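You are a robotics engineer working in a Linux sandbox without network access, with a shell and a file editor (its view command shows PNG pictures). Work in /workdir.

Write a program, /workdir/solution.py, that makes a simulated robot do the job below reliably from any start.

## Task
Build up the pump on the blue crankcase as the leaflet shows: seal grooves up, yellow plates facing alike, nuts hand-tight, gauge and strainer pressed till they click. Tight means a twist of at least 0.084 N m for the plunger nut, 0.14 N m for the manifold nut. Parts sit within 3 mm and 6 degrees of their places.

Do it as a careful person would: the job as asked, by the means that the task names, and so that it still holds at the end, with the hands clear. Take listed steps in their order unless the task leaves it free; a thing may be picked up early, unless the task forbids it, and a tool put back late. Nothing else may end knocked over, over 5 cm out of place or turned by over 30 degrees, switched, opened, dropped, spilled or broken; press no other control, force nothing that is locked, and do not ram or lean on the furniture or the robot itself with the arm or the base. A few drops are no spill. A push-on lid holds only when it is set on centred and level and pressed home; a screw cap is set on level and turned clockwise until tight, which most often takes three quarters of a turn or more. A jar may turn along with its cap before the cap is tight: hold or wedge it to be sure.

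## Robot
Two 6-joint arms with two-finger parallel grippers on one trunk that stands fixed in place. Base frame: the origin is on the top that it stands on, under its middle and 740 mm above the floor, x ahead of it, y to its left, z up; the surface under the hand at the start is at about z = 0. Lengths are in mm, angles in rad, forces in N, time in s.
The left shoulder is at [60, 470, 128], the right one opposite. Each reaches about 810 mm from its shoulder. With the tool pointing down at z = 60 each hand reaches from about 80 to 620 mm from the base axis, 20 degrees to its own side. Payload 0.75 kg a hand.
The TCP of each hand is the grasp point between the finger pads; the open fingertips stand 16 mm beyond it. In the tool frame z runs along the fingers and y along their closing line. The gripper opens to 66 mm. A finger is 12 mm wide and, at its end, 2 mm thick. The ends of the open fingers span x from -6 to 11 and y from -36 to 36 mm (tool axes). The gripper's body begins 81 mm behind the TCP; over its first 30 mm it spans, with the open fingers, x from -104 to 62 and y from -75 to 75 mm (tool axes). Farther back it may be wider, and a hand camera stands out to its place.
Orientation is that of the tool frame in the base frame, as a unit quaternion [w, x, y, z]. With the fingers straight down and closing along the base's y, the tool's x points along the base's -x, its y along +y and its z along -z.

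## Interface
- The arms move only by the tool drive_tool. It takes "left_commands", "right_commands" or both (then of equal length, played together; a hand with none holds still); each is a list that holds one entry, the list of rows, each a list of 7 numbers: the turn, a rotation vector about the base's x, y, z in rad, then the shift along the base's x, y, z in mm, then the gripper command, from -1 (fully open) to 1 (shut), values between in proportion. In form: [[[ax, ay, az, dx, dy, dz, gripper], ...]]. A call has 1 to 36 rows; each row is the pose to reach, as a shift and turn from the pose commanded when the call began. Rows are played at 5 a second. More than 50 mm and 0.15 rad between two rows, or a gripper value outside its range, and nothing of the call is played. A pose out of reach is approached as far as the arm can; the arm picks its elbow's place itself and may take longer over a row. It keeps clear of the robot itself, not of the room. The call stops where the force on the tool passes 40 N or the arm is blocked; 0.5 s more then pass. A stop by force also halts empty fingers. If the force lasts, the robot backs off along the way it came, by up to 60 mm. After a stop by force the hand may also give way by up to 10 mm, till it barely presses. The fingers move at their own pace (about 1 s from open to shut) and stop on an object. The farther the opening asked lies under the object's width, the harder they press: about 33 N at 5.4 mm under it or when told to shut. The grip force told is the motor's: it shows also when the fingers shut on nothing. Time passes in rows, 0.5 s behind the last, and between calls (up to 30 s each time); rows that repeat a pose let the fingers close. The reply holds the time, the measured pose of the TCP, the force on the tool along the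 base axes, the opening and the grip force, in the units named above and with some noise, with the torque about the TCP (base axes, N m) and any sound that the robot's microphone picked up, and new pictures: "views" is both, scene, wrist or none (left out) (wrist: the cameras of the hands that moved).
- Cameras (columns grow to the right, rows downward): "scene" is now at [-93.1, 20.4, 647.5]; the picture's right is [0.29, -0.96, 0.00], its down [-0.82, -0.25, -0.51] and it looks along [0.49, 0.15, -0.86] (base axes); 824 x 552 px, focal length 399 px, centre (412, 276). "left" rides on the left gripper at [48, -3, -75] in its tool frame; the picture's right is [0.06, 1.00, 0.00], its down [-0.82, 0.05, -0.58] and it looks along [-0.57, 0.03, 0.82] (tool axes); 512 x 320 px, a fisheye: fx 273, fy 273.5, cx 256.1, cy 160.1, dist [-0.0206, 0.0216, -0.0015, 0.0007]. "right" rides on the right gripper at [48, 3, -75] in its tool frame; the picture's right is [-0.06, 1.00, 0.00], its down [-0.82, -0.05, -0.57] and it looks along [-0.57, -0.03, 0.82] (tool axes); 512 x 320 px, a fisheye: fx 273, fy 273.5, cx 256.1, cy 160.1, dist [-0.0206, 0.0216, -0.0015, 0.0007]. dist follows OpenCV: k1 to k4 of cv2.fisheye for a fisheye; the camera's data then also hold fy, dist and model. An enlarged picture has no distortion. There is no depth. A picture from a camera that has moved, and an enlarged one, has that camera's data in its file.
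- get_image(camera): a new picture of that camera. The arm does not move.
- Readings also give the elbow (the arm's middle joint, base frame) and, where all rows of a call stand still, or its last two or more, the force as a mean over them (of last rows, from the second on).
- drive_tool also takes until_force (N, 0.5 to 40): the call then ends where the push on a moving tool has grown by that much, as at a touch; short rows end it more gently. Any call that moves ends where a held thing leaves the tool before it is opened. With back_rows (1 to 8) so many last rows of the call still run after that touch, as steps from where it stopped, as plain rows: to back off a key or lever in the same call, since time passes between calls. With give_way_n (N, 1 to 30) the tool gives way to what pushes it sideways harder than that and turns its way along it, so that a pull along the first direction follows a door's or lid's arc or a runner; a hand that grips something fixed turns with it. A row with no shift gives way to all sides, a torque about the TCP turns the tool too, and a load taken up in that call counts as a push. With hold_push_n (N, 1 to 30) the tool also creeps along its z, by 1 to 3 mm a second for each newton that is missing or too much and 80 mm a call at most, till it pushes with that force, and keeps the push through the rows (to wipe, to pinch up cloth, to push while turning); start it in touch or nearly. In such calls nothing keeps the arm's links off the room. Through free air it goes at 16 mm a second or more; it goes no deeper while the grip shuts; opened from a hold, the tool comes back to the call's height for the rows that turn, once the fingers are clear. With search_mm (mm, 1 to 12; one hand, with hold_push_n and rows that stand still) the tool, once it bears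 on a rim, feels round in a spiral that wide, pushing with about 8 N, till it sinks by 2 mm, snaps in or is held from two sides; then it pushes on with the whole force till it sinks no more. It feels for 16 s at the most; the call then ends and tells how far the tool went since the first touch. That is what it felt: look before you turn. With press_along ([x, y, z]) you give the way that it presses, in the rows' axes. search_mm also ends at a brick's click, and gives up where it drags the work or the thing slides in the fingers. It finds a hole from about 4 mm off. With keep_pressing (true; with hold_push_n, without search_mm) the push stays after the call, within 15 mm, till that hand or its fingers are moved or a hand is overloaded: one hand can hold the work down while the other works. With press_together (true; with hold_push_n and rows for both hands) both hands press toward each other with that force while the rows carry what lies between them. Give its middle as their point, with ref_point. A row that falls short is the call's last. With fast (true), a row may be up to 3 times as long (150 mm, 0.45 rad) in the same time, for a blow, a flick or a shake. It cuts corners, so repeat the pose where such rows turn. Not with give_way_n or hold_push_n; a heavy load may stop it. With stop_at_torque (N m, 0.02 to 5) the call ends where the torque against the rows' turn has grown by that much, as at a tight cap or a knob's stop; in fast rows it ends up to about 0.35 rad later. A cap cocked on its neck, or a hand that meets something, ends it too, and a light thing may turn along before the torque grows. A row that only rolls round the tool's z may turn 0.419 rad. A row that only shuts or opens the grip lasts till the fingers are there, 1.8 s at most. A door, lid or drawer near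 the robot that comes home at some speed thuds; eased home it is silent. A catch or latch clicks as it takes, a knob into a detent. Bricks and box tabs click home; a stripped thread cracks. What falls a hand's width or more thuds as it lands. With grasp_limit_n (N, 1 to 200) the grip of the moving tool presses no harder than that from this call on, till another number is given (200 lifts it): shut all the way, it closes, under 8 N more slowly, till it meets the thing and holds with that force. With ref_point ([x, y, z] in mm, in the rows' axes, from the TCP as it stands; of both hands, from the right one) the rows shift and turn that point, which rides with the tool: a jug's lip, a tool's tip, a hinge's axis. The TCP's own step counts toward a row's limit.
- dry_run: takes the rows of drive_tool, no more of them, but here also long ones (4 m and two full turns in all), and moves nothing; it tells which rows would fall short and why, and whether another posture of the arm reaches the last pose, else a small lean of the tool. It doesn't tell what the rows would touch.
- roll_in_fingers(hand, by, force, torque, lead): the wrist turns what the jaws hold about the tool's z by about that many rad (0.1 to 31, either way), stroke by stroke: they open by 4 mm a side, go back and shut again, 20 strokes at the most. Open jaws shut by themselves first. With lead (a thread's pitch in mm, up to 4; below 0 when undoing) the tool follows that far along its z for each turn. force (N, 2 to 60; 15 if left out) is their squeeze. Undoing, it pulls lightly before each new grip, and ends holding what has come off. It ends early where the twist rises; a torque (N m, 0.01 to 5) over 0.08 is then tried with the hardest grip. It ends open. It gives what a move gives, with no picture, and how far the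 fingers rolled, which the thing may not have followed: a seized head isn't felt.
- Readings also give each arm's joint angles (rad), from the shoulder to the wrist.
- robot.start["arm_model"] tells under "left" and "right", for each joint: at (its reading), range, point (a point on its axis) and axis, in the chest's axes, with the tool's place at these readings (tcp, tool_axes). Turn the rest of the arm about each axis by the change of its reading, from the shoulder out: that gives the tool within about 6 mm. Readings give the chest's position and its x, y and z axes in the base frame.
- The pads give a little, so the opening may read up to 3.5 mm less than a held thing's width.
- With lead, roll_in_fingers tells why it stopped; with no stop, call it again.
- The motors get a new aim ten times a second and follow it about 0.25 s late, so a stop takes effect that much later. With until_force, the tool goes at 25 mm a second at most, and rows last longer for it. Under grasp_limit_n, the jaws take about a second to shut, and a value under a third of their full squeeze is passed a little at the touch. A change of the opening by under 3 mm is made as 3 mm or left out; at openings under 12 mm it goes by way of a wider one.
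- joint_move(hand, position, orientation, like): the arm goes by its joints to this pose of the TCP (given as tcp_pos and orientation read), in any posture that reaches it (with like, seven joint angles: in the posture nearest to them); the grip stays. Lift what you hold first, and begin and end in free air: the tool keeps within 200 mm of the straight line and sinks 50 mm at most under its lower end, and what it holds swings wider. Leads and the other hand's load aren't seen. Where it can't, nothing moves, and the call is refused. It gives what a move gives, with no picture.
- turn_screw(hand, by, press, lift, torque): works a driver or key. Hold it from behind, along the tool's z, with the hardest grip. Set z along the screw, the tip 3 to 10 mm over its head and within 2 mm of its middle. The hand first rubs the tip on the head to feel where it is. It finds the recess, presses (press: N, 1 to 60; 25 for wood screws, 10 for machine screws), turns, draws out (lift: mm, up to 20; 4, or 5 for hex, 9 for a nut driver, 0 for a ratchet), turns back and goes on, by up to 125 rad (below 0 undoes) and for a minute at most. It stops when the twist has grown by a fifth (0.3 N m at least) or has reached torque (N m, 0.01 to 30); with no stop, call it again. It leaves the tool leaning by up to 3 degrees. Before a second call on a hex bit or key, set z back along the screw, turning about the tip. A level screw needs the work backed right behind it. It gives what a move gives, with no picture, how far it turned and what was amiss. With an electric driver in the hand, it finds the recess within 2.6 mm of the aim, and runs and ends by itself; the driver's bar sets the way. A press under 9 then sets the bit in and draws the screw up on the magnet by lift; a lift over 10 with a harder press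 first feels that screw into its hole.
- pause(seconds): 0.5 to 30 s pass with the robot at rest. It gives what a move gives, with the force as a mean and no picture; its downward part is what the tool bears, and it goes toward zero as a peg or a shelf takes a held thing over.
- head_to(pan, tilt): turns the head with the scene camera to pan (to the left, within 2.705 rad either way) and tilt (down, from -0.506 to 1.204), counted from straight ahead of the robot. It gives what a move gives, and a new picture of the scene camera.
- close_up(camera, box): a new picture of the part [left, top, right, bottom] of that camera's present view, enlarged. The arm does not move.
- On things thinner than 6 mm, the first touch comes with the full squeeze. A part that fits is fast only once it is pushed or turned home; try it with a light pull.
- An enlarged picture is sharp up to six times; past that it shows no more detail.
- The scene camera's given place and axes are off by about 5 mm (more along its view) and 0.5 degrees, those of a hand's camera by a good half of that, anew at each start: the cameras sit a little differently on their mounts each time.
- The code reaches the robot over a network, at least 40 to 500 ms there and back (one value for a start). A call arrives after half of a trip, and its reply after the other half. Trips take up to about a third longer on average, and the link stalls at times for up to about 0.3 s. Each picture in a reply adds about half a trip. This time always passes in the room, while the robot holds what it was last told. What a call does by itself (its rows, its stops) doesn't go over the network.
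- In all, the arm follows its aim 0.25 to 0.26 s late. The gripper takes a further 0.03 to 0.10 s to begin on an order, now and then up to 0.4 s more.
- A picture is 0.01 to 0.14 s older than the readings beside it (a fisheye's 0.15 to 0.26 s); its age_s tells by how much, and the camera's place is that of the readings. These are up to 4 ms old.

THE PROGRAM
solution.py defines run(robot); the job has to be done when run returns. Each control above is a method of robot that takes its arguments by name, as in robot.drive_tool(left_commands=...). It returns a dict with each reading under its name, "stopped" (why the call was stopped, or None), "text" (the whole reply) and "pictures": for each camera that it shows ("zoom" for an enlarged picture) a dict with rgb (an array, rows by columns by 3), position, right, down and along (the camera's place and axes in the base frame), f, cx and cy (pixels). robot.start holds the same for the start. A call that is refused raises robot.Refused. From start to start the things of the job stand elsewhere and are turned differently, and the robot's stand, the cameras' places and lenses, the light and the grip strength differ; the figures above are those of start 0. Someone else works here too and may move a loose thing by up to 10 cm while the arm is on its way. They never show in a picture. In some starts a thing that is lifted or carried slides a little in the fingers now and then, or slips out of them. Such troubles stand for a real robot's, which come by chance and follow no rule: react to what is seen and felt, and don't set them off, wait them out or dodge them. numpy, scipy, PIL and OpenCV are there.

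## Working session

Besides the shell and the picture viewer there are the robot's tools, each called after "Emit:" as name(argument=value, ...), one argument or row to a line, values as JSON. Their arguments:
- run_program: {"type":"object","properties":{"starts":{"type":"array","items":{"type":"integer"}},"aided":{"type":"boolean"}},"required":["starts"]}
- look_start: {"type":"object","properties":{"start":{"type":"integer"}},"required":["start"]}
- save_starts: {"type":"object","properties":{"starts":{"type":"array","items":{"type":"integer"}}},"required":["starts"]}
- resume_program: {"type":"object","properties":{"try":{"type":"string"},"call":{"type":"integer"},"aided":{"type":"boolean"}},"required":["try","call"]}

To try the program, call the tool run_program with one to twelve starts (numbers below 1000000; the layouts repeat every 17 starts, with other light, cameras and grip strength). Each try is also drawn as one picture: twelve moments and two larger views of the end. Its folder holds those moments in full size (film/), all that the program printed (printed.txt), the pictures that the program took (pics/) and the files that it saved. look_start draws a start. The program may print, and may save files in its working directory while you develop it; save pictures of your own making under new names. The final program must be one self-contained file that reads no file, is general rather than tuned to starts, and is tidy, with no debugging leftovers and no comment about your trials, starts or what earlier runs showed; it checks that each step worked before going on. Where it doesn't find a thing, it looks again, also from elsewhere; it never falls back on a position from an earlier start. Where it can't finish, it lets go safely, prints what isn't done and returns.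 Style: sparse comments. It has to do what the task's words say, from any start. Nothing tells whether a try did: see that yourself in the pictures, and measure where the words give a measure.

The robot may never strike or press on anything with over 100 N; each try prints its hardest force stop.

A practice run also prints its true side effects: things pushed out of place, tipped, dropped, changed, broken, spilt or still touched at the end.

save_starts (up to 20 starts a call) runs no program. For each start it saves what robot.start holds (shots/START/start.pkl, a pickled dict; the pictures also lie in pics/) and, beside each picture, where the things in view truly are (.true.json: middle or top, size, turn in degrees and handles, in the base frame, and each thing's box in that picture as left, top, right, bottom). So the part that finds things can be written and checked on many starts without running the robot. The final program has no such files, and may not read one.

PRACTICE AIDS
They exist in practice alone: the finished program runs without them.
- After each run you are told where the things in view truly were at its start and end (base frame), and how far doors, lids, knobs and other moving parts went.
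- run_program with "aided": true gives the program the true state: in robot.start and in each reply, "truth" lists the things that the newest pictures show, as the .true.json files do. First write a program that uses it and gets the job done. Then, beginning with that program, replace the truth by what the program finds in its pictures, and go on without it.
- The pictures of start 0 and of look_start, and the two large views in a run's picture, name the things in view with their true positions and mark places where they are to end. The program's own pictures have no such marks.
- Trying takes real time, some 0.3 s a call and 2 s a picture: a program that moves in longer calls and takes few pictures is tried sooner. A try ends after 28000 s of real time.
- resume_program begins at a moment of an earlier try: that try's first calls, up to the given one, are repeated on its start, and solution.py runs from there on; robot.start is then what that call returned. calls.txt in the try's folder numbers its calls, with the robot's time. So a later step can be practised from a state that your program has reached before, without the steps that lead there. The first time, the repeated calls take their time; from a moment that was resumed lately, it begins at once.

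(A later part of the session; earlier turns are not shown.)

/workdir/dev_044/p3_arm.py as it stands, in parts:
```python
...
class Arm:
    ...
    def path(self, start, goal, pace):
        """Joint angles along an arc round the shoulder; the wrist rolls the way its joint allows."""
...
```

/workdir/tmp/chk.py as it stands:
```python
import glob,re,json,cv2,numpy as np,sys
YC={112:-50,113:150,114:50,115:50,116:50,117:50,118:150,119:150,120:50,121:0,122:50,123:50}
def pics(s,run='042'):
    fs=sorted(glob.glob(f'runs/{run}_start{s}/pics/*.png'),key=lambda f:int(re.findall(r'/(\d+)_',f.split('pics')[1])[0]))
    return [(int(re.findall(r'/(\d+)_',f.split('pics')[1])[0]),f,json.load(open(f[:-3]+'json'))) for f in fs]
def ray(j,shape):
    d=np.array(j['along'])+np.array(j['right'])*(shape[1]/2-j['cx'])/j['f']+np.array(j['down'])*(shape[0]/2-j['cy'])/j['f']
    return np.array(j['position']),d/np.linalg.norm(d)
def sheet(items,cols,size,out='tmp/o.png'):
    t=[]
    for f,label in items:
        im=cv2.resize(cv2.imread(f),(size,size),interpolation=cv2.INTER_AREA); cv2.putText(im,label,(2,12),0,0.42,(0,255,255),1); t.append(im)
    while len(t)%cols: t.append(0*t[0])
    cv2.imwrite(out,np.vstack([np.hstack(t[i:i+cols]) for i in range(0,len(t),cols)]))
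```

View /workdir/runs/044_start135/film.png

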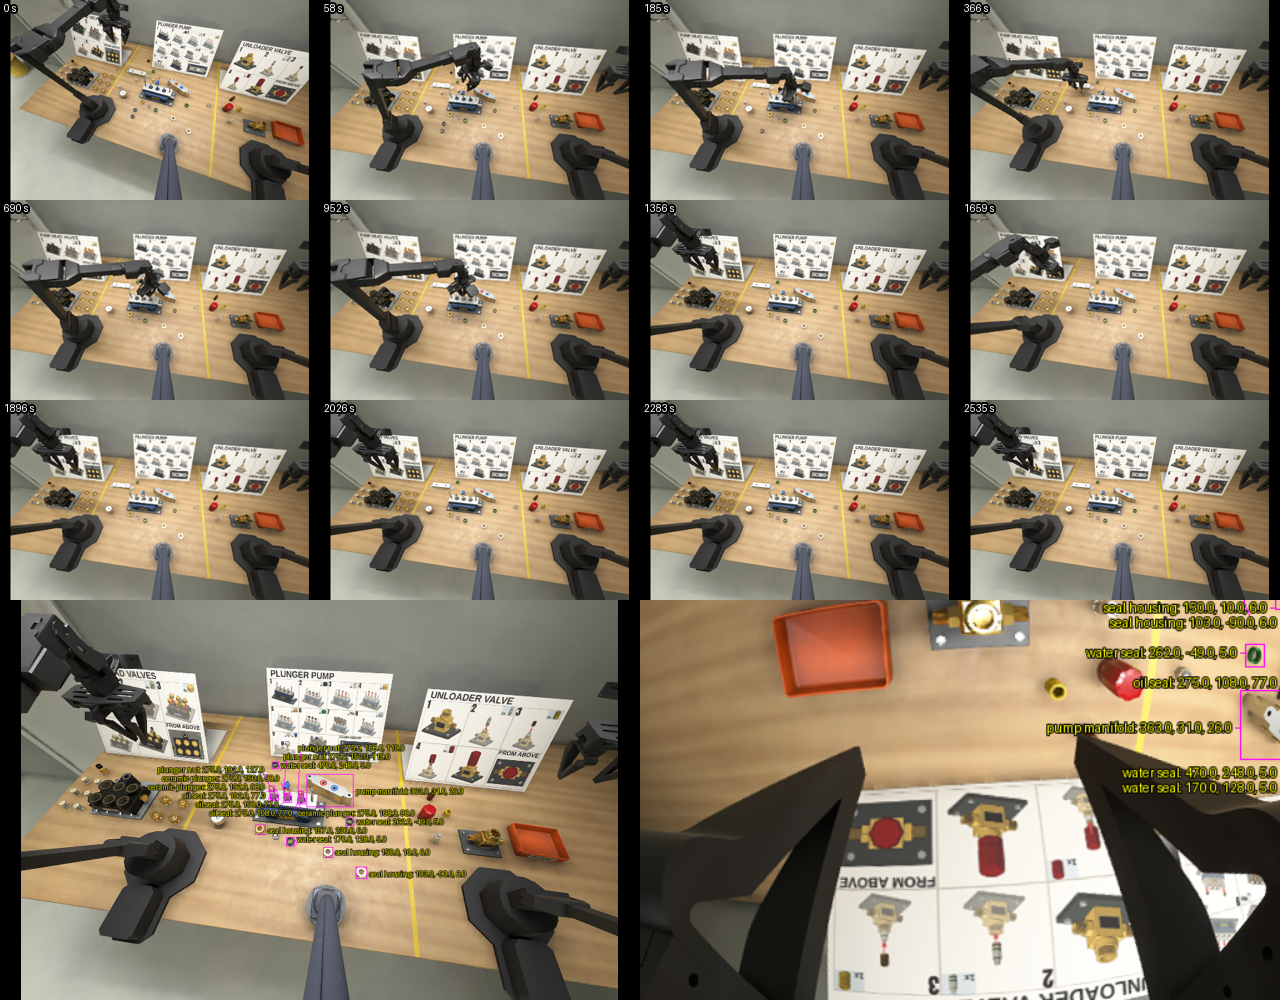

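```bash
cd /workdir && cat runs/044_start135/printed.txt; wc -l runs/044_start135/calls.txt; sed -n 1,260p runs/044_start135/calls.txt | cut -c1-170; grep -n "lies another way" -B60 -A30 solution.py | head -260
```

```text
Not done (the plunger nut lies another way): plunger nut, seal housing, seal housing, seal housing, water seal, water seal, water seal, pump manifold, manifold nut, manifold nut, strainer, gauge
1008 runs/044_start135/calls.txt
1 2.0 s drive_tool
2 3.5 s drive_tool
3 4.7 s head_to
4 4.9 s get_image
5 5.1 s close_up
6 6.0 s get_image
7 6.2 s close_up
8 8.4 s close_up
9 9.7 s close_up
10 11.6 s close_up
11 12.8 s close_up
12 14.4 s close_up
13 14.9 s close_up
14 15.5 s close_up
15 15.8 s close_up
16 16.7 s get_image
17 22.1 s drive_tool
18 22.2 s close_up
19 28.8 s drive_tool
20 28.9 s close_up
21 33.9 s drive_tool
22 34.0 s close_up
23 41.9 s drive_tool
24 42.0 s close_up
25 47.3 s drive_tool
26 47.5 s close_up
27 52.4 s drive_tool
28 52.5 s close_up
29 58.5 s drive_tool
30 58.6 s close_up
31 63.7 s drive_tool
32 63.8 s close_up
33 68.9 s drive_tool
34 75.8 s drive_tool
35 75.9 s close_up
36 82.2 s drive_tool
37 82.3 s close_up
38 87.5 s drive_tool
39 87.6 s close_up
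40 94.7 s drive_tool
41 94.8 s close_up
42 100.6 s drive_tool
43 100.7 s close_up
44 105.4 s drive_tool
45 105.5 s close_up
46 111.9 s drive_tool
47 112.0 s close_up
48 115.1 s drive_tool
49 115.3 s close_up
50 122.6 s drive_tool
51 128.0 s drive_tool
52 128.1 s close_up
53 132.4 s drive_tool
54 132.5 s close_up
55 135.9 s drive_tool
56 136.0 s close_up
57 142.2 s drive_tool
58 142.4 s close_up
59 146.0 s drive_tool
60 146.2 s get_image
61 154.8 s drive_tool
62 156.2 s drive_tool
63 156.3 s close_up
64 158.5 s drive_tool
65 158.6 s close_up
66 161.2 s drive_tool
67 162.2 s drive_tool
68 164.4 s drive_tool
69 165.7 s drive_tool
70 174.1 s drive_tool
71 174.9 s drive_tool
72 175.0 s close_up
73 175.3 s close_up
74 176.5 s drive_tool
75 177.5 s drive_tool
76 178.5 s drive_tool
77 179.6 s drive_tool
78 180.6 s drive_tool
79 181.6 s drive_tool
80 182.7 s drive_tool
81 185.3 s drive_tool
82 186.3 s drive_tool
83 187.4 s drive_tool
84 188.4 s drive_tool
85 189.4 s drive_tool
86 190.5 s drive_tool
87 191.5 s drive_tool
88 192.5 s drive_tool
89 194.0 s drive_tool
90 195.2 s drive_tool
91 197.4 s drive_tool
92 197.5 s close_up
93 200.4 s drive_tool
94 201.4 s drive_tool
95 202.5 s drive_tool
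96 203.5 s drive_tool
97 204.9 s drive_tool
98 206.0 s drive_tool
99 207.0 s drive_tool
100 208.1 s drive_tool
101 209.1 s drive_tool
102 210.1 s drive_tool
103 212.3 s drive_tool
104 213.2 s drive_tool
105 214.6 s drive_tool
106 216.8 s drive_tool
107 216.9 s close_up
108 225.9 s drive_tool
109 227.1 s drive_tool
110 227.2 s close_up
111 229.3 s drive_tool
112 229.4 s close_up
113 231.7 s drive_tool
114 232.7 s drive_tool
115 234.8 s drive_tool
116 236.0 s drive_tool
117 244.3 s drive_tool
118 246.7 s drive_tool
119 246.8 s close_up
120 247.2 s close_up
121 248.3 s drive_tool
122 249.4 s drive_tool
123 250.4 s drive_tool
124 251.4 s drive_tool
125 252.5 s drive_tool
126 254.9 s drive_tool
127 255.9 s drive_tool
128 257.0 s drive_tool
129 258.0 s drive_tool
130 259.6 s drive_tool
131 260.9 s drive_tool
132 263.1 s drive_tool
133 263.2 s close_up
134 266.3 s drive_tool
135 267.7 s drive_tool
136 268.8 s drive_tool
137 269.8 s drive_tool
138 271.0 s drive_tool
139 272.1 s drive_tool
140 273.1 s drive_tool
141 275.3 s drive_tool
142 276.2 s drive_tool
143 277.6 s drive_tool
144 279.8 s drive_tool
145 279.9 s close_up
146 290.0 s drive_tool
147 296.4 s drive_tool
148 296.6 s close_up
149 298.6 s drive_tool
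150 298.8 s close_up
151 301.1 s drive_tool
152 302.1 s drive_tool
153 303.2 s drive_tool
154 304.2 s drive_tool
155 305.2 s drive_tool
156 307.3 s drive_tool
157 308.5 s drive_tool
158 317.1 s drive_tool
159 323.1 s drive_tool
160 323.2 s close_up
161 323.6 s close_up
162 324.8 s drive_tool
163 325.9 s drive_tool
164 326.9 s drive_tool
165 327.9 s drive_tool
166 329.0 s drive_tool
167 331.7 s drive_tool
168 332.8 s drive_tool
169 333.8 s drive_tool
170 334.8 s drive_tool
171 336.2 s drive_tool
172 337.5 s drive_tool
173 339.7 s drive_tool
174 339.8 s close_up
175 342.9 s drive_tool
176 344.0 s drive_tool
177 345.4 s drive_tool
178 346.4 s drive_tool
179 347.5 s drive_tool
180 348.5 s drive_tool
181 349.5 s drive_tool
182 350.6 s drive_tool
183 352.8 s drive_tool
184 353.6 s drive_tool
185 355.0 s drive_tool
186 357.3 s drive_tool
187 357.4 s close_up
188 365.6 s drive_tool
189 366.8 s drive_tool
190 366.9 s close_up
191 369.1 s drive_tool
192 369.2 s close_up
193 370.7 s drive_tool
194 372.5 s drive_tool
195 373.6 s drive_tool
196 375.2 s drive_tool
197 376.6 s drive_tool
198 384.8 s drive_tool
199 384.9 s close_up
200 385.3 s close_up
201 386.4 s drive_tool
202 387.5 s drive_tool
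203 388.5 s drive_tool
204 389.5 s drive_tool
205 390.6 s drive_tool
206 391.6 s drive_tool
207 392.6 s drive_tool
208 393.7 s drive_tool
209 394.7 s drive_tool
210 396.8 s drive_tool
211 397.8 s drive_tool
212 398.8 s drive_tool
213 399.8 s drive_tool
214 400.9 s drive_tool
215 401.9 s drive_tool
216 402.9 s drive_tool
217 404.0 s drive_tool
218 405.0 s drive_tool
219 406.1 s drive_tool
220 407.1 s drive_tool
221 408.1 s drive_tool
222 409.5 s drive_tool
223 410.8 s drive_tool
224 412.6 s drive_tool
225 412.7 s close_up
226 421.6 s drive_tool
227 424.0 s drive_tool
228 424.1 s close_up
229 427.5 s drive_tool
230 427.6 s close_up
231 430.0 s drive_tool
232 431.0 s drive_tool
233 432.1 s drive_tool
234 433.1 s drive_tool
235 434.1 s drive_tool
236 435.2 s drive_tool
237 437.0 s drive_tool
238 438.4 s drive_tool
239 445.0 s drive_tool
240 445.1 s close_up
241 445.5 s close_up
242 446.6 s drive_tool
243 447.6 s drive_tool
244 448.7 s drive_tool
245 449.7 s drive_tool
246 450.7 s drive_tool
247 451.8 s drive_tool
248 452.8 s drive_tool
249 453.8 s drive_tool
250 454.9 s drive_tool
251 456.9 s drive_tool
252 457.9 s drive_tool
253 459.0 s drive_tool
254 460.0 s drive_tool
255 461.0 s drive_tool
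256 462.1 s drive_tool
257 463.5 s drive_tool
258 464.7 s drive_tool
259 466.6 s drive_tool
260 466.7 s close_up
1707-    else:
1708-        pose, turns = pose @ frame(R=kind.flat_down), (0, 0.1, -0.1, 0.2, -0.2)
1709-    fit = view.locate(kind.shape, pose, radius, table_spread(pose, 2), turns, 0.8, UP)
1710-    if fit.share > 0.8:
1711-        return fit
1712-    sight = unit(part.middle - view.eye)
1713-    shifts = [vec(x, y, 0) for x in (-3, 0, 3) for y in (-3, 0, 3)] + [far * sight for far in (-4, 4)]
1714-    starts = [frame(T[:3, 3] + shift, rot_z(angle) @ T[:3, :3]) for T in (pose, fit.pose) for shift in shifts for angle in turns[:3]]
1715-    return propped(view, kind, max(fit, view.best_fit(kind.shape, starts, table_spread(pose, 2)), key=lambda fit: fit.count))
1716-
1717-
1718-def out_of_table(view, kind, pose):
1719-    """The pose, drawn toward the camera if it lies deep in the table: distance is what a picture tells least well."""
1720-    return shifted(pose, unit(view.eye - pose[:3, 3]) * max(0, -1.2 - kind.afloat(pose)))
1721-
1722-
1723-def right_end(view, kind, fit):
1724-    """The fit of a ring, turned end for end if need be. A seal's face has a dark groove, a housing's foot a bevelled bore."""
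1725-    other = measure(view, Part(kind, fit.pose @ frame(kind.height * UP, rot_x(np.pi))), 6)
1726-    near, far = (fit, other) if carry(inv(fit.pose), view.eye)[2] > 0 else (other, fit)
1727-    if other.share < 0.33 or other.count < 25:
1728-        return fit
1729-    if kind is HOUSING:
1730-        bevel = view.fit(Shape().ring(9.4, kind.height), near.pose, (0.1, 0.1, 0.1, 0.001, 0.001, 0.001), reaches=(2,))
1731-        return far if bevel.share > 0.45 else fit
1732-    circles = [carry(near.pose, Shape().ring(r, kind.height).points) for r in np.linspace(*GROOVES[kind], 9)]
1733-    shades = np.median(pick_up(view.image, view.project(circles)).mean(2), axis=1)
1734-    return near if shades.max() > 1.3 * shades.min() else far
1735-
1736-
1737-def identify(view, part, fit, radius):
1738-    """Tries every other way in which the part may rest, and returns the true one's fit. Each change of mind takes more."""
1739-    kind, spot = part.kind, Part(part.kind, fit.pose).middle
1740-
1741-    def worth(fit):
1742-        return fit.merit / (1 + (kind.afloat(fit.pose) / 4.5) ** 2)
1743-
1744-    poses = kind.standing(spot, 1) + kind.standing(spot, -1) + kind.lying(spot, SPINS)
1745-    poses = [view.search(kind.shape, pose, radius if fit.share < 0.5 else 0.35 * kind.size, UP)
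1746-             for pose in poses if pose[:3, 2] @ fit.pose[:3, 2] < 0.9]
1747-    rivals = sorted((view.fit(kind.shape, pose, table_spread(pose, 2), reaches=(10, 6, 4, 3, 2)) for pose in poses), key=worth)
1748-    rival = max((measure(view, Part(kind, rival.pose), 4) for rival in rivals[-2:]), key=worth)
1749-    if rival.share > 0.45 and rival.count > 25 and worth(rival) > 1.2 * 1.35 ** part.reversals * worth(fit):
1750-        fit = rival
1751-    return right_end(view, kind, fit) if kind in (*GROOVES, HOUSING) and part.reversals < 3 else fit
1752-
1753-
1754-class Handler(Planner):
1755-    """Picks parts up and puts them down."""
1756-
1757-    def see(self, arm, part, radius):
1758-        """Measures a part on the table with the hand's camera, and which way round it lies if that is in doubt."""
1759-        kind, enough = part.kind, max(0.33, 0.47 - 0.07 * self.misses(part))
1760-        view = arm.look(part.middle, radius + 0.7 * kind.size)
1761-        arm.mask_fingers(view)
1762-        fit = measure(view, part, radius)
1763-        if kind.sort is not MANIFOLD and (part.posture < 1 or kind in self.dropped or fit.share < 0.5):
1764-            fit = identify(view, part, fit, radius + 8)
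1765-            if fit.pose[:3, 2] @ part.pose[:3, 2] < 0.85 and fit.share > enough:
1766-                part.pose, part.reversals = fit.pose, part.reversals + 1
1767:                raise Trouble(f"the {kind.name} lies another way")
1768-        if fit.share <= enough or fit.count < 20:
1769-            self.forget([part])
1770-            raise Trouble(f"the {kind.name} is not where it was")
1771-        part.pose = out_of_table(view, kind, fit.pose)
1772-
1773-    def holds(self, plan):
1774-        return plan.held is not None and plan.arm.grip > 0.99 and -0.45 < plan.arm.width / plan.kind.width - 1 < 0.25
1775-
1776-    def check_grip(self, plan):
1777-        if not self.holds(plan):
1778-            raise Trouble(f"the {plan.kind.name} is not in the hand")
1779-
1780-    def in_hand(self, plan):
1781-        """Measures how the part sits between the fingers."""
1782-        self.check_grip(plan)
1783-        arm, kind, held = plan.arm, plan.kind, plan.held
1784-        view = arm.look(carry(arm.tool() @ held, UP * kind.height / 2), 8 + 0.6 * kind.size)
1785-        arm.mask_fingers(view)
1786-        shape = kind.shape.squashed(min(1, (arm.width + 0.4) / kind.width)) if kind in (OIL_SEAL, WATER_SEAL) else kind.shape
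1787-        across = np.abs(held[1, :3])
1788-        spread = np.r_[2 - 1.5 * across, 0.012 + 0.001 * kind.size * across]
1789-        fit = view.best_fit(shape, [view.tool @ shifted(held, (x, 0, 0)) for x in (0, -1.5, 1.5, -3, 3, -5, 5)], spread)
1790-        if fit.share > 0.35:
1791-            plan.held = inv(view.tool) @ fit.pose
1792-
1793-    def above(self, part, T, gap):
1794-        return shifted(T, UP * (top_of(part.kind, part.pose) + gap - lowest_tip(T, part.kind.width)))
1795-
1796-    def pick(self, plan):
1797-        """Takes the part off the table."""
```

```bash
cd /workdir && grep -v "drive_tool\|close_up" runs/044_start135/calls.txt; python - <<'E'
import sys; sys.path.insert(0,'tmp')
from chk import *
P=pics(135,'044')
print(len(P))
for n,f,j in P:
    if 430<n<760:
        im=cv2.imread(f); o,d=ray(j,im.shape)
        print(n,f.split('/')[-1],np.round(o),np.round(o+d*(0-o[2])/d[2]),np.round(o+d*(120-o[2])/d[2]), {k:j[k] for k in j if k in('time','age_s')})
E
```

```text
3 4.7 s head_to
4 4.9 s get_image
6 6.0 s get_image
16 16.7 s get_image
60 146.2 s get_image
668 1250.0 s get_image
698 1356.1 s get_image
727 1447.3 s get_image
756 1540.8 s get_image
764 1570.5 s get_image
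793 1666.0 s get_image
824 1793.7 s get_image
853 1895.9 s get_image
884 2026.4 s get_image
913 2143.1 s get_image
944 2283.2 s get_image
973 2396.3 s get_image
1002 2509.7 s get_image
300
431 431_zoom.png [247. 148. 208.] [302.  68.   0.] [270. 114. 120.] {'age_s': 0.201}
446 446_zoom.png [247. 148. 207.] [302.  68.   0.] [270. 114. 120.] {'age_s': 0.196}
458 458_zoom.png [247. 147. 206.] [302.  68.   0.] [270. 114. 120.] {'age_s': 0.198}
481 481_zoom.png [272. 156. 222.] [274.  67.   0.] [273. 115. 120.] {'age_s': 0.183}
483 483_zoom.png [377. 184. 127.] [418. 187.   0.] [379. 184. 120.] {'age_s': 0.181}
485 485_zoom.png [375. 185. 109.] [417. 186.   0.] [371. 185. 120.] {'age_s': 0.18}
493 493_zoom.png [240. 120. 228.] [320. 185.   0.] [278. 151. 120.] {'age_s': 0.176}
494 494_zoom.png [240. 120. 228.] [263. 144.   0.] [251. 131. 120.] {'age_s': 0.179}
516 516_zoom.png [240. 122. 215.] [301. 178.   0.] [267. 147. 120.] {'age_s': 0.198}
544 544_zoom.png [239. 122. 210.] [305. 180.   0.] [267. 147. 120.] {'age_s': 0.186}
611 611_zoom.png [315. 176. 229.] [238. 126.   0.] [278. 152. 120.] {'age_s': 0.194}
614 614_zoom.png [311. 230. 138.] [331. 234.   0.] [314. 230. 120.] {'age_s': 0.177}
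616 616_zoom.png [312. 228. 120.] [333. 234.   0.] [312. 228. 120.] {'age_s': 0.189}
625 625_zoom.png [213. -36. 119.] [180. -25.   0.] [213. -36. 120.] {'age_s': 0.199}
637 637_zoom.png [148. -58. 127.] [174. -31.  -0.] [149. -57. 120.] {'age_s': 0.182}
639 639_zoom.png [145. -56. 109.] [176. -31.   0.] [142. -58. 120.] {'age_s': 0.201}
646 646_zoom.png [236. 210. 234.] [318. 162.   0.] [276. 187. 120.] {'age_s': 0.173}
647 647_zoom.png [236. 210. 234.] [257. 192.   0.] [246. 201. 120.] {'age_s': 0.187}
657 657_zoom.png [230. 214. 215.] [322. 168.   0.] [271. 194. 120.] {'age_s': 0.201}
666 666_zoom.png [228. 215. 213.] [324. 167.   0.] [269. 194. 120.] {'age_s': 0.182}
681 681_zoom.png [224. 220. 216.] [327. 171.   0.] [270. 198. 120.] {'age_s': 0.205}
688 688_zoom.png [224. 218. 211.] [331. 164.   0.] [270. 194. 120.] {'age_s': 0.206}
697 697_zoom.png [223. 219. 213.] [335. 162.   0.] [272. 194. 120.] {'age_s': 0.204}
708 708_zoom.png [221. 218. 211.] [337. 161.   0.] [271. 194. 120.] {'age_s': 0.174}
715 715_zoom.png [220. 220. 209.] [341. 159.   0.] [272. 194. 120.] {'age_s': 0.179}
724 724_zoom.png [-89.   9. 652.] [262. 207.   0.] [197. 170. 120.] {'age_s': 0.055}
725 725_zoom.png [-89.   9. 652.] [267. 154.   0.] [202. 127. 120.] {'age_s': 0.027}
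726 726_scene.png [-89.   9. 652.] [328.  60.   0.] [251.  50. 120.] {'age_s': 0.046}
729 729_zoom.png [455. 223.  58.] [366. 233.   0.] [551. 211. 120.] {'age_s': 0.196}
734 734_zoom.png [-89.   9. 652.] [271. 155.   0.] [205. 128. 120.] {'age_s': 0.048}
735 735_zoom.png [-89.   9. 652.] [267. 154.   0.] [202. 127. 120.] {'age_s': 0.034}
736 736_zoom.png [-89.   9. 652.] [ 86. 153.   0.] [ 54. 127. 120.] {'age_s': 0.033}
737 737_zoom.png [-89.   9. 652.] [477. 154.   0.] [373. 127. 120.] {'age_s': 0.026}
738 738_zoom.png [-89.   9. 652.] [ 267. -157.    0.] [ 201. -126.  120.] {'age_s': 0.055}
739 739_zoom.png [-89.   9. 652.] [268. 465.   0.] [202. 381. 120.] {'age_s': 0.038}
740 740_zoom.png [-89.   9. 652.] [  86. -157.    0.] [  54. -127.  120.] {'age_s': 0.027}
741 741_zoom.png [-89.   9. 652.] [ 88. 466.   0.] [ 55. 382. 120.] {'age_s': 0.04}
742 742_zoom.png [-89.   9. 652.] [ 475. -155.    0.] [ 371. -125.  120.] {'age_s': 0.053}
743 743_zoom.png [-89.   9. 652.] [477. 465.   0.] [372. 381. 120.] {'age_s': 0.032}
747 747_zoom.png [273. 151. 282.] [308. 100.   0.] [293. 122. 120.] {'age_s': 0.197}
749 749_zoom.png [368. 214. 287.] [419. 167.   0.] [398. 187. 120.] {'age_s': 0.206}
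751 751_zoom.png [369.  91. 286.] [413.  40.   0.] [394.  62. 120.] {'age_s': 0.184}
753 753_zoom.png [408.  92. 283.] [456. -24.   0.] [436.  26. 120.] {'age_s': 0.199}
755 755_zoom.png [230. 397. 298.] [304. 369.   0.] [274. 380. 120.] {'age_s': 0.183}
757 757_scene.png [-89.   9. 652.] [328.  60.   0.] [251.  50. 120.] {'age_s': 0.05}
```

```bash
cd /workdir && sed -n 1796,2195p solution.py
```

```text
    def pick(self, plan):
        """Takes the part off the table."""
        part, arm, kind = plan.part, plan.arm, plan.kind
        pad = carry(inv(plan.grip), UP * kind.hold)
        self.travel(arm, self.above(part, plan.source @ plan.grip, 25), self.opening(kind))
        for radius in (22, 6):
            self.see(arm, part, radius)
            merit, plan.source = self.best_source(arm, part, plan.grip, self.relief(part), arm.q)
            if merit == -np.inf:
                raise Trouble(f"there is no room to grip the {kind.name}")
            goal = plan.source @ plan.grip
            hover = self.above(part, goal, 7)
            if norm(arm.miss(goal, pad)[3:]) > 0.15:
                self.travel(arm, hover)
            elif radius > 6:
                arm.move(hover, pace=8, rest=2)
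        arm.settle(hover, pad, ROUGH)
        arm.move(shifted(goal, UP), pace=4, rest=1)
        if not arm.settle(goal, pad, NEAT) and norm(arm.miss(goal, pad)[:3]) > 3:
            raise Trouble(f"the fingers do not get round the {kind.name}")
        held = inv(arm.tool()) @ plan.source
        plan.held = shifted(held, (0, -held[1, 3], 0))
        self.parts.remove(part)
        arm.jaws(0, 2 if kind.squeeze > 8 else 4, grasp_limit_n=kind.squeeze)
        self.check_grip(plan)
        arm.move(self.above(part, goal, 15), pace=8)
        self.check_grip(plan)

    def bring(self, plan, by):
        """Carries the held part till it is this far from its target, and measures how it is held."""
        self.travel(plan.arm, shifted(plan.goal, by), load=carry(plan.held, plan.kind.hull))
        self.in_hand(plan)

    def release(self, plan):
        plan.held = None
        plan.arm.jaws(min(WIDEST, plan.kind.width + 9), 2)

    def rise(self, arm, height):
        """Lifts the fingertips straight up to this height, as far as the arm can."""
        T = arm.tool()
        way = height - lowest_tip(T, arm.width)
        if way > 1:
            arm.move(arm.leant(shifted(T, way * UP), 0.0) if way > 45 else shifted(T, way * UP), pace=8, rest=2, free=False)

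    def tip_over(self, plan):
        """Draws a manifold that is poised on an edge over on to its next face. It is then looked for afresh."""
        arm, plan.held, self.lost_near = plan.arm, None, plan.target[:3, 3] * (1, 1, 0)
        low = shifted(arm.tool(), -8 * UP)   # the arm springs up without its load
        arm.follow(arm.path(low, shifted(low, way_over(plan.target)), 2.5), 1, False, plan.kind.width + 6)
        self.rise(arm, MANIFOLD.height + 15)

    def set_down(self, plan):
        """Puts the held part on the table."""
        part, arm, gripped = plan.part, plan.arm, plan.held
        self.bring(plan, 25 * UP)
        if self.relief().room(arm, shifted(plan.goal, 3 * UP), arm.width) < -self.boldness or not arm.reaches(plan.goal):
            plan.held = gripped   # it has swung in the fingers, and the table will right it
        foot = plan.held[:3, 3]
        arm.move(shifted(plan.goal, 5 * UP), pace=5, rest=1)
        arm.settle(shifted(plan.goal, 4 * UP), foot, vec(3, 2, 0.015, 0.05))
        arm.lower(shifted(plan.goal, -3 * UP), foot, ROUGH)
        self.check_grip(plan)
        if plan.kind.then is not plan.kind and tilt_of(plan.target) > 0.5:
            return self.tip_over(plan)
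        part.pose, part.reversals = arm.tool() @ plan.held, min(1, part.reversals)
        part.pose[2, 3] = plan.target[2, 3]
        self.parts.append(part)
        self.release(plan)
        self.rise(arm, top_of(plan.kind, part.pose) + 8)


# ---------------------------------------------------------------- fitting

PECKS = [(0, 0, 0)] * 2 + [(r * np.cos(a), r * np.sin(a), 0) for r in (1.0, 1.9) for a in r + np.arange(5) * 2.513]
PITCH, FACET = 1.25, np.pi / 3
TIGHT = {PLUNGER_NUT: 0.084, CAP_NUT: 0.14}   # N m
TWIST_DOUBT = 0.11
NUT_GRIP = frame(3 * UP, facing(0)) @ frame(-vec(PAD_MIDDLE, 0, TIP))


class Fitter(Handler):
    """Fits a held part to the pump."""

    def take_aim(self, plan):
        """Brings the part over its seat, and sets its target by the pump as this hand's camera sees it."""
        arm, kind, over = plan.arm, plan.kind, (plan.seat.way + 10) * UP
        aside, relief = 0 * UP, self.relief()
        if kind is MANIFOLD:
            aside = max((self.bench.pump[:3, 0] * x for x in (-80, 80, -50, 50)), key=lambda by: norm(by) / 20
                        + self.rate(arm, shifted(plan.goal, over + by), relief, kind.width, 0))
        self.bring(plan, over + aside)
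        view = arm.look(carry(arm.tool(), (15, 0, 60)) - 0.8 * aside, 120)
        for corners in solids(kind.shape, view.tool @ plan.held):
            view.cover(corners)
        pump = self.sight_pump(arm, view, learn=kind is not MANIFOLD)
        if pump is not None:
            plan.target = pump @ inv(self.bench.pump) @ plan.target
        if kind is MANIFOLD:
            arm.move(shifted(plan.goal, over), pace=12, rest=1)

    def place(self, plan):
        """Puts the held part on its rod or into its hole, as far as it goes with ease, and opens the fingers."""
        arm, kind, seat = plan.arm, plan.kind, plan.seat
        if kind.flats == 6:
            lowest, highest = self.roll_range(arm, plan.target, kind)
            first_turn = min(highest - lowest, np.pi)
            plan.target = plan.target @ frame(R=rot_z((lowest + highest + first_turn) / 2))
        self.take_aim(plan)
        leeway = vec(0.7, 1.5, 0.01, 0.007) if kind is MANIFOLD else EXACT
        for peck in PECKS:
            goal, foot = shifted(plan.goal, peck), plan.held[:3, 3]
            arm.settle(shifted(goal, (seat.way + 2) * UP), foot, leeway)
            left = arm.lower(shifted(goal, (seat.way - seat.bite) * UP), foot, leeway)
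            self.check_grip(plan)
            if left < 1.5 and (self.start_thread(plan, first_turn) if kind.flats == 6 else self.slide_home(plan, goal)):
                break
            arm.move(shifted(goal, (seat.way + 4) * UP), pace=4, rest=1, free=False)
            self.in_hand(plan)
        else:
            raise Trouble(f"the {kind.name} does not go on")
        self.release(plan)

    def slide_home(self, plan, goal):
        """Takes the part on down; presses plugs and the manifold. Returns False if a plug sticks in the mouth of its port."""
        arm, kind, foot, clicks = plan.arm, plan.kind, plan.held[:3, 3], self.link.clicks
        plan.rest = arm.tool() @ plan.held
        if plan.high > 10 and kind not in PLUGS:
            arm.move(shifted(goal, 5 * UP), pace=4, free=False)
        arm.lower(shifted(goal, -2 * UP), foot, ROUGH)
        for force in (14, 19) if kind in PLUGS else (10,) * (kind is MANIFOLD):
            if self.link.clicks == clicks and self.holds(plan):
                arm.press(force, foot)
        plan.clicked, plan.rest = self.link.clicks > clicks, arm.tool() @ plan.held
        if kind in PLUGS and not plan.clicked and plan.high > 4:
            plan.rest = None
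        return plan.rest is not None

    def inspect(self, plan, most=8.0):
        """Whether the hand's camera finds the part on its rod or in its hole, up to most above its seat."""
        arm, kind, seat = plan.arm, plan.kind, plan.seat
        pose, shape = frame(plan.target[:3, 3], self.bench.pump[:3, :3]), kind.shape
        if not kind.flats:
            shape = Shape().join(shape).join(self.pump_shape(), (0, -seat.y, -seat.z), edges=False)
        view = arm.look(carry(pose, UP * (kind.height + most) / 2), 12 + 0.6 * kind.size + most / 2)
        arm.mask_fingers(view)
        starts = [T for high in np.arange(0, most, 2.5) for T in spun(shifted(pose, high * UP), SPINS[:4 if kind.flats == 6 else 1])]
        fit = view.best_fit(shape, starts, (0.4, 0.4, 3, 0.01, 0.01, 0.3 if kind.flats == 6 else 0.01))
        if fit.share > 0.5:
            plan.rest = fit.pose
        return fit.share > 0.5

    def tamp(self, plan, force):
        """Presses the part down with the fingertips, and feels how high it then sits."""
        arm, seat = plan.arm, plan.seat
        top = carry(plan.target, UP * plan.kind.height)
        tip, R = vec(PAD_MIDDLE, 0, TIP), arm.tool()[:3, :3]
        goal = frame(top, turn_onto(R[:, 2], -UP) @ R) @ frame(-tip)
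        if self.rate(arm, goal, self.relief(), seat.span, 20, top[2]) == -np.inf:
            goal = frame(top, R) @ frame(-tip)
            goal = shifted(goal, UP * (top[2] - lowest_tip(goal, seat.span)))
        hover = shifted(goal, (max(0, plan.high) + 5) * UP)
        arm.move(hover, pace=5, rest=1, free=False)
        arm.settle(hover, tip, vec(1.2, 2, 0.02, 0.05))
        arm.jaws(seat.span, 2, grasp_limit_n=30)
        arm.lower(shifted(goal, -3 * UP), tip, NEAT * (1, 2, 0.7, 1))
        arm.press(force, tip)
        plan.rest = shifted(plan.target, -arm.miss(goal, tip)[2] * UP)

    def withdraw(self, plan):
        self.release(plan)
        self.rise(plan.arm, max(plan.seat.entry, top_of(plan.kind, plan.rest)) + 8)

    def look_over(self, plan):
        """Takes the fingers off the part and looks for it, at its seat and then all along its way."""
        self.withdraw(plan)
        return self.inspect(plan) or self.inspect(plan, plan.seat.way + 6)

    def press_home(self, plan):
        """Presses seals home, plugs till they click, and other parts if they are not seen to be down."""
        kind, felt = plan.kind, np.inf
        for force in (0, 10, 16, 21):
            if force:
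                clicks = self.link.clicks
                self.tamp(plan, force + 4 * (kind in PLUGS and force < 20))
                felt, plan.clicked = plan.high, plan.clicked or self.link.clicks > clicks
            seen = self.look_over(plan)
            down = seen and plan.high < (4 if kind is MANIFOLD else 2.2) or abs(felt) < 1.8 and not (seen and plan.high > 4)
            if kind in PLUGS and plan.clicked or kind not in PLUGS and down and (force or kind not in GROOVES):
                return
            if not seen and felt < -3:
                plan.rest = None
                raise Trouble(f"the {kind.name} is not at its seat")
            if force and felt > 8:
                break
            if not seen and not force:
                plan.rest = shifted(plan.target, (max(0, plan.high) + 6) * UP)
        if kind not in PLUGS or not (seen and down):
            self.take_off(plan)
            raise Trouble(f"the {kind.name} does not go home")
        print(f"The {kind.name} is down, but no click was heard.")

    def take_off(self, plan):
        """Grips a part that is stuck on its way, so that it can be put back on the table."""
        arm, kind = plan.arm, plan.kind
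        pose = shifted(plan.target, max(0, plan.high) * UP)
        goal, pad = pose @ plan.grip, carry(inv(plan.grip), UP * kind.hold)
        arm.move(shifted(goal, UP * max(3, -arm.miss(goal, pad)[2])), pace=8, rest=1, free=False)
        arm.lower(goal, pad, NEAT)
        arm.jaws(0, 3, grasp_limit_n=max(6, kind.squeeze))
        plan.held, plan.rest = inv(arm.tool()) @ pose, None

    # Nuts.

    def roll_range(self, arm, nut, kind):
        """The widest range of angles through which the open hand can roll round a nut."""
        relief, posts, fingers = self.relief(), self.pump_shape(), finger_points(kind.width + 9, 1.5)
        angles = arm.sign * arm.joints(nut @ NUT_GRIP)[5] + np.arange(-2.7, 2.71, 0.06)
        rooms = []
        for T in (pose @ NUT_GRIP for pose in spun(nut, angles)):
            clear = arm.reaches(T) and relief.room(arm, T, kind.width + 9, floor=STUD_TOP + 4) > 3
            rooms.append(posts.clearance(carry(inv(self.bench.pump) @ shifted(T, -2.5 * UP), fingers)) if clear else -1)
        for least in (2.5, 1.5, 0):
            runs = [list(run) for free, run in itertools.groupby(range(len(angles)), lambda k: rooms[k] > least) if free]
            widest = max(runs, key=lambda run: len(run) - 0.05 * abs(np.mean(run) - len(angles) / 2), default=[])
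            if len(widest) > 23:
                return angles[widest[0]], angles[widest[-1]]
        raise Trouble(f"there is no room to turn the {kind.name}")

    def roll_path(self, arm, nut, grip, first, last, step):
        angles = np.linspace(first, last, int(abs(last - first) / step) + 2)[1:]
        return [arm.joints(pose @ grip) for pose in spun(nut, angles)]

    def start_thread(self, plan, angle):
        """Gives the nut its first turn, and tries with a light pull whether the thread has taken."""
        arm, foot = plan.arm, plan.held[:3, 3]
        nut, lead = shifted(plan.target, (plan.seat.way - plan.seat.bite - 0.5) * UP), arm.strain(3, foot)
        arm.play(arm.spaced([q + lead for q in self.roll_path(arm, nut, inv(plan.held), 0, -angle, 0.12)]))
        self.check_grip(plan)
        low, slack = arm.tool(), arm.q.copy()
        arm.play(arm.spaced([slack] + [slack + arm.strain(-force, foot) for force in (1, 2, 3, 4, 4)]))
        risen = arm.tool()[2, 3] - low[2, 3]
        if risen > 4 or carry(low, foot)[2] < nut[2, 3] - 5:
            return False
        plan.rest = frame(carry(low, foot), rot_z(yaw_of(low @ plan.held)))
        return True

    def turn_nut(self, plan, nut, first, last, feel):
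        """Grips the nut and turns it. With feel, it ends where the twist has grown or the nut forces the fingers apart.

        Returns the angle reached and why it ended early."""
        arm = plan.arm
        if not feel:
            aims = [arm.aim] + arm.spaced(self.roll_path(arm, nut, NUT_GRIP, first, last, 0.12))
            stopped = arm.play(aims, [1.0] * len(aims))
            plan.twists.append(arm.reading("wrist_torque")[2])
            return last, stopped
        arm.jaws(0)
        narrowest, angle = arm.width, first
        for ahead in np.linspace(first, last, int((first - last) / 0.3) + 2)[1:]:
            stopped, angle = arm.play(arm.spaced(self.roll_path(arm, nut, NUT_GRIP, angle, ahead, 0.1))), ahead
            plan.twists.append(arm.reading("wrist_torque")[2])
            if plan.twists[-1] - np.median(plan.twists) > TIGHT[plan.kind] + TWIST_DOUBT:
                return angle, FIRM
            if stopped or arm.width > narrowest + 0.5:
                return angle, stopped or SLIPPED
            narrowest = min(narrowest, arm.width)
        return angle, None

    def screw_down(self, plan):
        """Turns the nut till the twist is well over what is asked, or till it forces the fingers apart thrice running."""
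        arm, kind, home = plan.arm, plan.kind, plan.target
        lowest, highest = self.roll_range(arm, home, kind)
        span = FACET * np.clip((highest - lowest) // FACET, 1, 3)
        end = max(lowest, (lowest + highest - span) / 2)
        left, flats, foot = plan.high, yaw_of(inv(home) @ plan.rest), inv(NUT_GRIP)[:3, 3]
        slips, since = 0, np.inf
        for stroke in range(70):
            first = flats + FACET * np.floor((min(highest, end + span + FACET / 2) + 1e-6 - flats) / FACET)
            nut, now = shifted(home, max(0, left) * UP), arm.sign * (arm.joints(home @ NUT_GRIP)[5] - arm.q[5])
            above = shifted(nut, UP * max(0, -arm.miss(nut @ NUT_GRIP, foot)[2] - 2))
            arm.follow(self.roll_path(arm, above, NUT_GRIP, now, first, 0.125), 1, True, kind.width + 9.5)
            arm.settle(nut @ frame(R=rot_z(first)) @ NUT_GRIP, foot, vec(1.6, 1.4, 0.03, 0.08))
            if stroke % 4 == 1 and left > 1 and self.inspect(plan, plan.seat.way):
                left = plan.high - 1
            feel = slips or left < 0.4 + PITCH * (first - end) / (2 * np.pi)
            last, stopped = self.turn_nut(plan, nut, first, max(lowest, min(end, first - 1.2)) if feel else end, feel)
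            left, since = left - PITCH * (first - last) / (2 * np.pi), since + first - last
            flats = last + (0.25 if stopped else FACET / 2 * (arm.width > 0.945 * kind.width + 0.9))
            if stopped == FIRM:
                return
            if stopped and SLIPPED not in stopped or arm.width < 0.75 * kind.width and not stopped:
                raise Trouble(f"the {kind.name} could not be turned")
            if stopped:
                slips, since = slips * (since < 1.8) + 1, 0
            slips *= since < 1.8
            if slips == 3:
                return
        raise Trouble(f"the {kind.name} does not come tight")

    def tighten(self, plan):
        for _ in range(3):
            self.screw_down(plan)
            self.withdraw(plan)
            if not self.inspect(plan, plan.seat.way):
                raise Trouble(f"the {plan.kind.name} is not on its thread")
            if plan.high < 1.8:
                return
        if plan.high > 3:
            raise Trouble(f"the {plan.kind.name} does not go home")


# ---------------------------------------------------------------- the job

MOST_STEPS, MOST_SETBACKS, MOST_SEARCHES = 80, 24, 12


class Assembly(Fitter):
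    """Takes the leaflet's steps in their order, and mends what goes wrong on the way."""

    def __init__(self, robot):
        super().__init__(robot)
        self.surveyed = False
        self.under_way = None
        self.searches = 0

    def free_hand(self, plan):
        """After a setback: a part still held goes back to where it came from, and the hand rises clear."""
        arm, kind, seat = plan.arm, plan.kind, plan.seat
        plan.part.failed.append((arm, plan.lean))
        hand = carry(arm.tool(), TIP * UP)
        at_seat = seat is not None and (plan.rest is not None or norm((hand - plan.target[:3, 3])[:2]) < 12 and hand[2] > DECK - 10)
        holding, was_held = plan.rest is None and self.holds(plan), plan.held is not None
        if not holding:
            self.release(plan)
        self.rise(arm, max(hand[2] + 10, (seat.entry + 10 if at_seat else 10) + kind.height * holding + 10))
        if holding:
            plan.target, plan.seat = plan.source, None
            self.set_down(plan)
        elif at_seat:
            self.travel(arm, self.above(Part(kind, shifted(plan.target, seat.way * UP)), plan.target @ plan.grip, 8))
            if not self.inspect(plan, seat.way + 6) and kind.flats == 6:
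                plan.rest = None
        if plan.rest is None:
            self.under_way = None
            if not holding:
                self.lost_near = hand * (1, 1, 0)
                self.dropped |= {kind.sort} if was_held or at_seat else set()

    def step(self):
        if not self.surveyed:
            self.survey()
            self.surveyed = True
        if self.under_way:
            self.free_hand(self.under_way)
        kind = self.empty[0].kind
        if self.under_way is None:
            if self.lacking(kind, 0) > 0 and (self.lost_near is not None or not self.known(kind)):
                self.searches += 1
                self.search(kind, self.bench.pump[:3, 3] if self.lost_near is None else self.lost_near)
            self.lost_near = None
            self.under_way = self.choose(kind)
            self.pick(self.under_way)
            (self.place if self.under_way.seat else self.set_down)(self.under_way)
        plan = self.under_way
        if plan.seat:
            (self.tighten if kind.flats == 6 else self.press_home)(plan)
            self.empty.remove(plan.seat)
            self.filled.append(plan.seat)
        self.under_way = None

    def build(self):
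        """Returns why the pump could not be finished, or None."""
        setbacks = 0
        for _ in range(MOST_STEPS):
            try:
                self.step()
            except Trouble as trouble:
                setbacks += 1
                if setbacks > MOST_SETBACKS or self.searches > MOST_SEARCHES:
                    return str(trouble)
            if not self.empty:
                return None
        return "it took too many steps"

    def leave(self):
        """Puts down what is still held, and takes the hands clear."""
        steps = [lambda: self.under_way and self.free_hand(self.under_way)]
        for step in steps + [lambda arm=arm: self.park(arm) for arm in self.arms]:
            try:
                step()
            except Trouble as trouble:
                print(f"While leaving off: {trouble}.")


def run(robot):
    job = Assembly(robot)
    reason = job.build()
    job.leave()
    if reason:
        print(f"Not done ({reason}):", ", ".join(seat.kind.name for seat in job.empty))
```

```bash
cd /workdir && python - <<'E'
import sys; sys.path.insert(0,'tmp')
from chk import *
P=[p for p in pics(135,'044') if 625<=p[0]<=729 and 'zoom' in p[1]]
sheet([(f,str(n)) for n,f,j in P],5,300,'tmp/o.png')
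E
sed -n 560,670p runs/044_start135/calls.txt | awk '{printf "%s %s %s | ", $1,$2,substr($4,1,5); if (NF>4) {for(i=5;i<=NF;i++) printf "%s ", $i}}'; ls runs/044_start135/film
```

```text
560 1096.1 drive | 561 1096.2 close | 562 1100.3 drive | 563 1102.0 drive | 564 1103.0 drive | 565 1104.6 drive | 566 1106.1 drive | 567 1115.2 drive | 568 1121.8 drive | 569 1121.9 close | 570 1124.3 drive | 571 1125.3 drive | 572 1126.4 drive | 573 1127.4 drive | 574 1128.4 drive | 575 1129.5 drive | 576 1130.5 drive | 577 1131.9 drive | 578 1133.5 drive | 579 1142.7 drive | 580 1147.9 drive | 581 1148.0 close | 582 1149.9 drive | 583 1150.0 close | 584 1152.8 drive | 585 1154.4 drive | 586 1155.4 drive | 587 1157.0 drive | 588 1158.5 drive | 589 1166.4 drive | 590 1166.6 close | 591 1166.8 close | 592 1168.0 drive | 593 1169.0 drive | 594 1170.0 drive | 595 1171.1 drive | 596 1172.1 drive | 597 1173.1 drive | 598 1174.2 drive | 599 1175.2 drive | 600 1175.3 close | 601 1176.5 drive | 602 1177.5 drive | 603 1178.6 drive | 604 1179.6 drive | 605 1180.6 drive | 606 1181.7 drive | 607 1182.7 drive | 608 1183.7 drive | 609 1183.8 close | 610 1185.1 drive | 611 1186.1 drive | 612 1187.2 drive | 613 1188.2 drive | 614 1189.2 drive | 615 1190.2 drive | 616 1191.3 drive | 617 1192.3 drive | 618 1193.3 drive | 619 1194.4 drive | 620 1195.4 drive | 621 1196.4 drive | 622 1197.5 drive | 623 1198.5 drive | 624 1198.6 close | 625 1199.8 drive | 626 1200.8 drive | 627 1201.9 drive | 628 1202.9 drive | 629 1203.9 drive | 630 1205.0 drive | 631 1205.1 close | 632 1206.4 drive | 633 1207.4 drive | 634 1208.4 drive | 635 1209.5 drive | 636 1210.5 drive | 637 1211.5 drive | 638 1212.5 drive | 639 1213.6 drive | 640 1213.7 close | 641 1214.9 drive | 642 1216.0 drive | 643 1217.0 drive | 644 1218.0 drive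 | 645 1219.0 drive | 646 1220.1 drive | 647 1221.1 drive | 648 1222.1 drive | 649 1223.2 drive | 650 1224.2 drive | 651 1224.3 close | 652 1225.5 drive | 653 1226.5 drive | 654 1227.6 drive | 655 1228.6 drive | 656 1229.6 drive | 657 1230.6 drive | 658 1230.8 close | 659 1232.0 drive | 660 1233.0 drive | 661 1234.0 drive | 662 1235.0 drive | 663 1236.7 drive | 664 1238.1 drive | 665 1243.2 drive | 666 1243.4 close | 667 1247.0 close | 668 1250.0 get_i | 669 1259.5 drive | 670 1265.1 drive | 00_0s.png
01_58s.png
02_185s.png
03_366s.png
04_690s.png
05_952s.png
06_1356s.png
07_1659s.png
08_1896s.png
09_2026s.png
10_2283s.png
11_2535s.png
```

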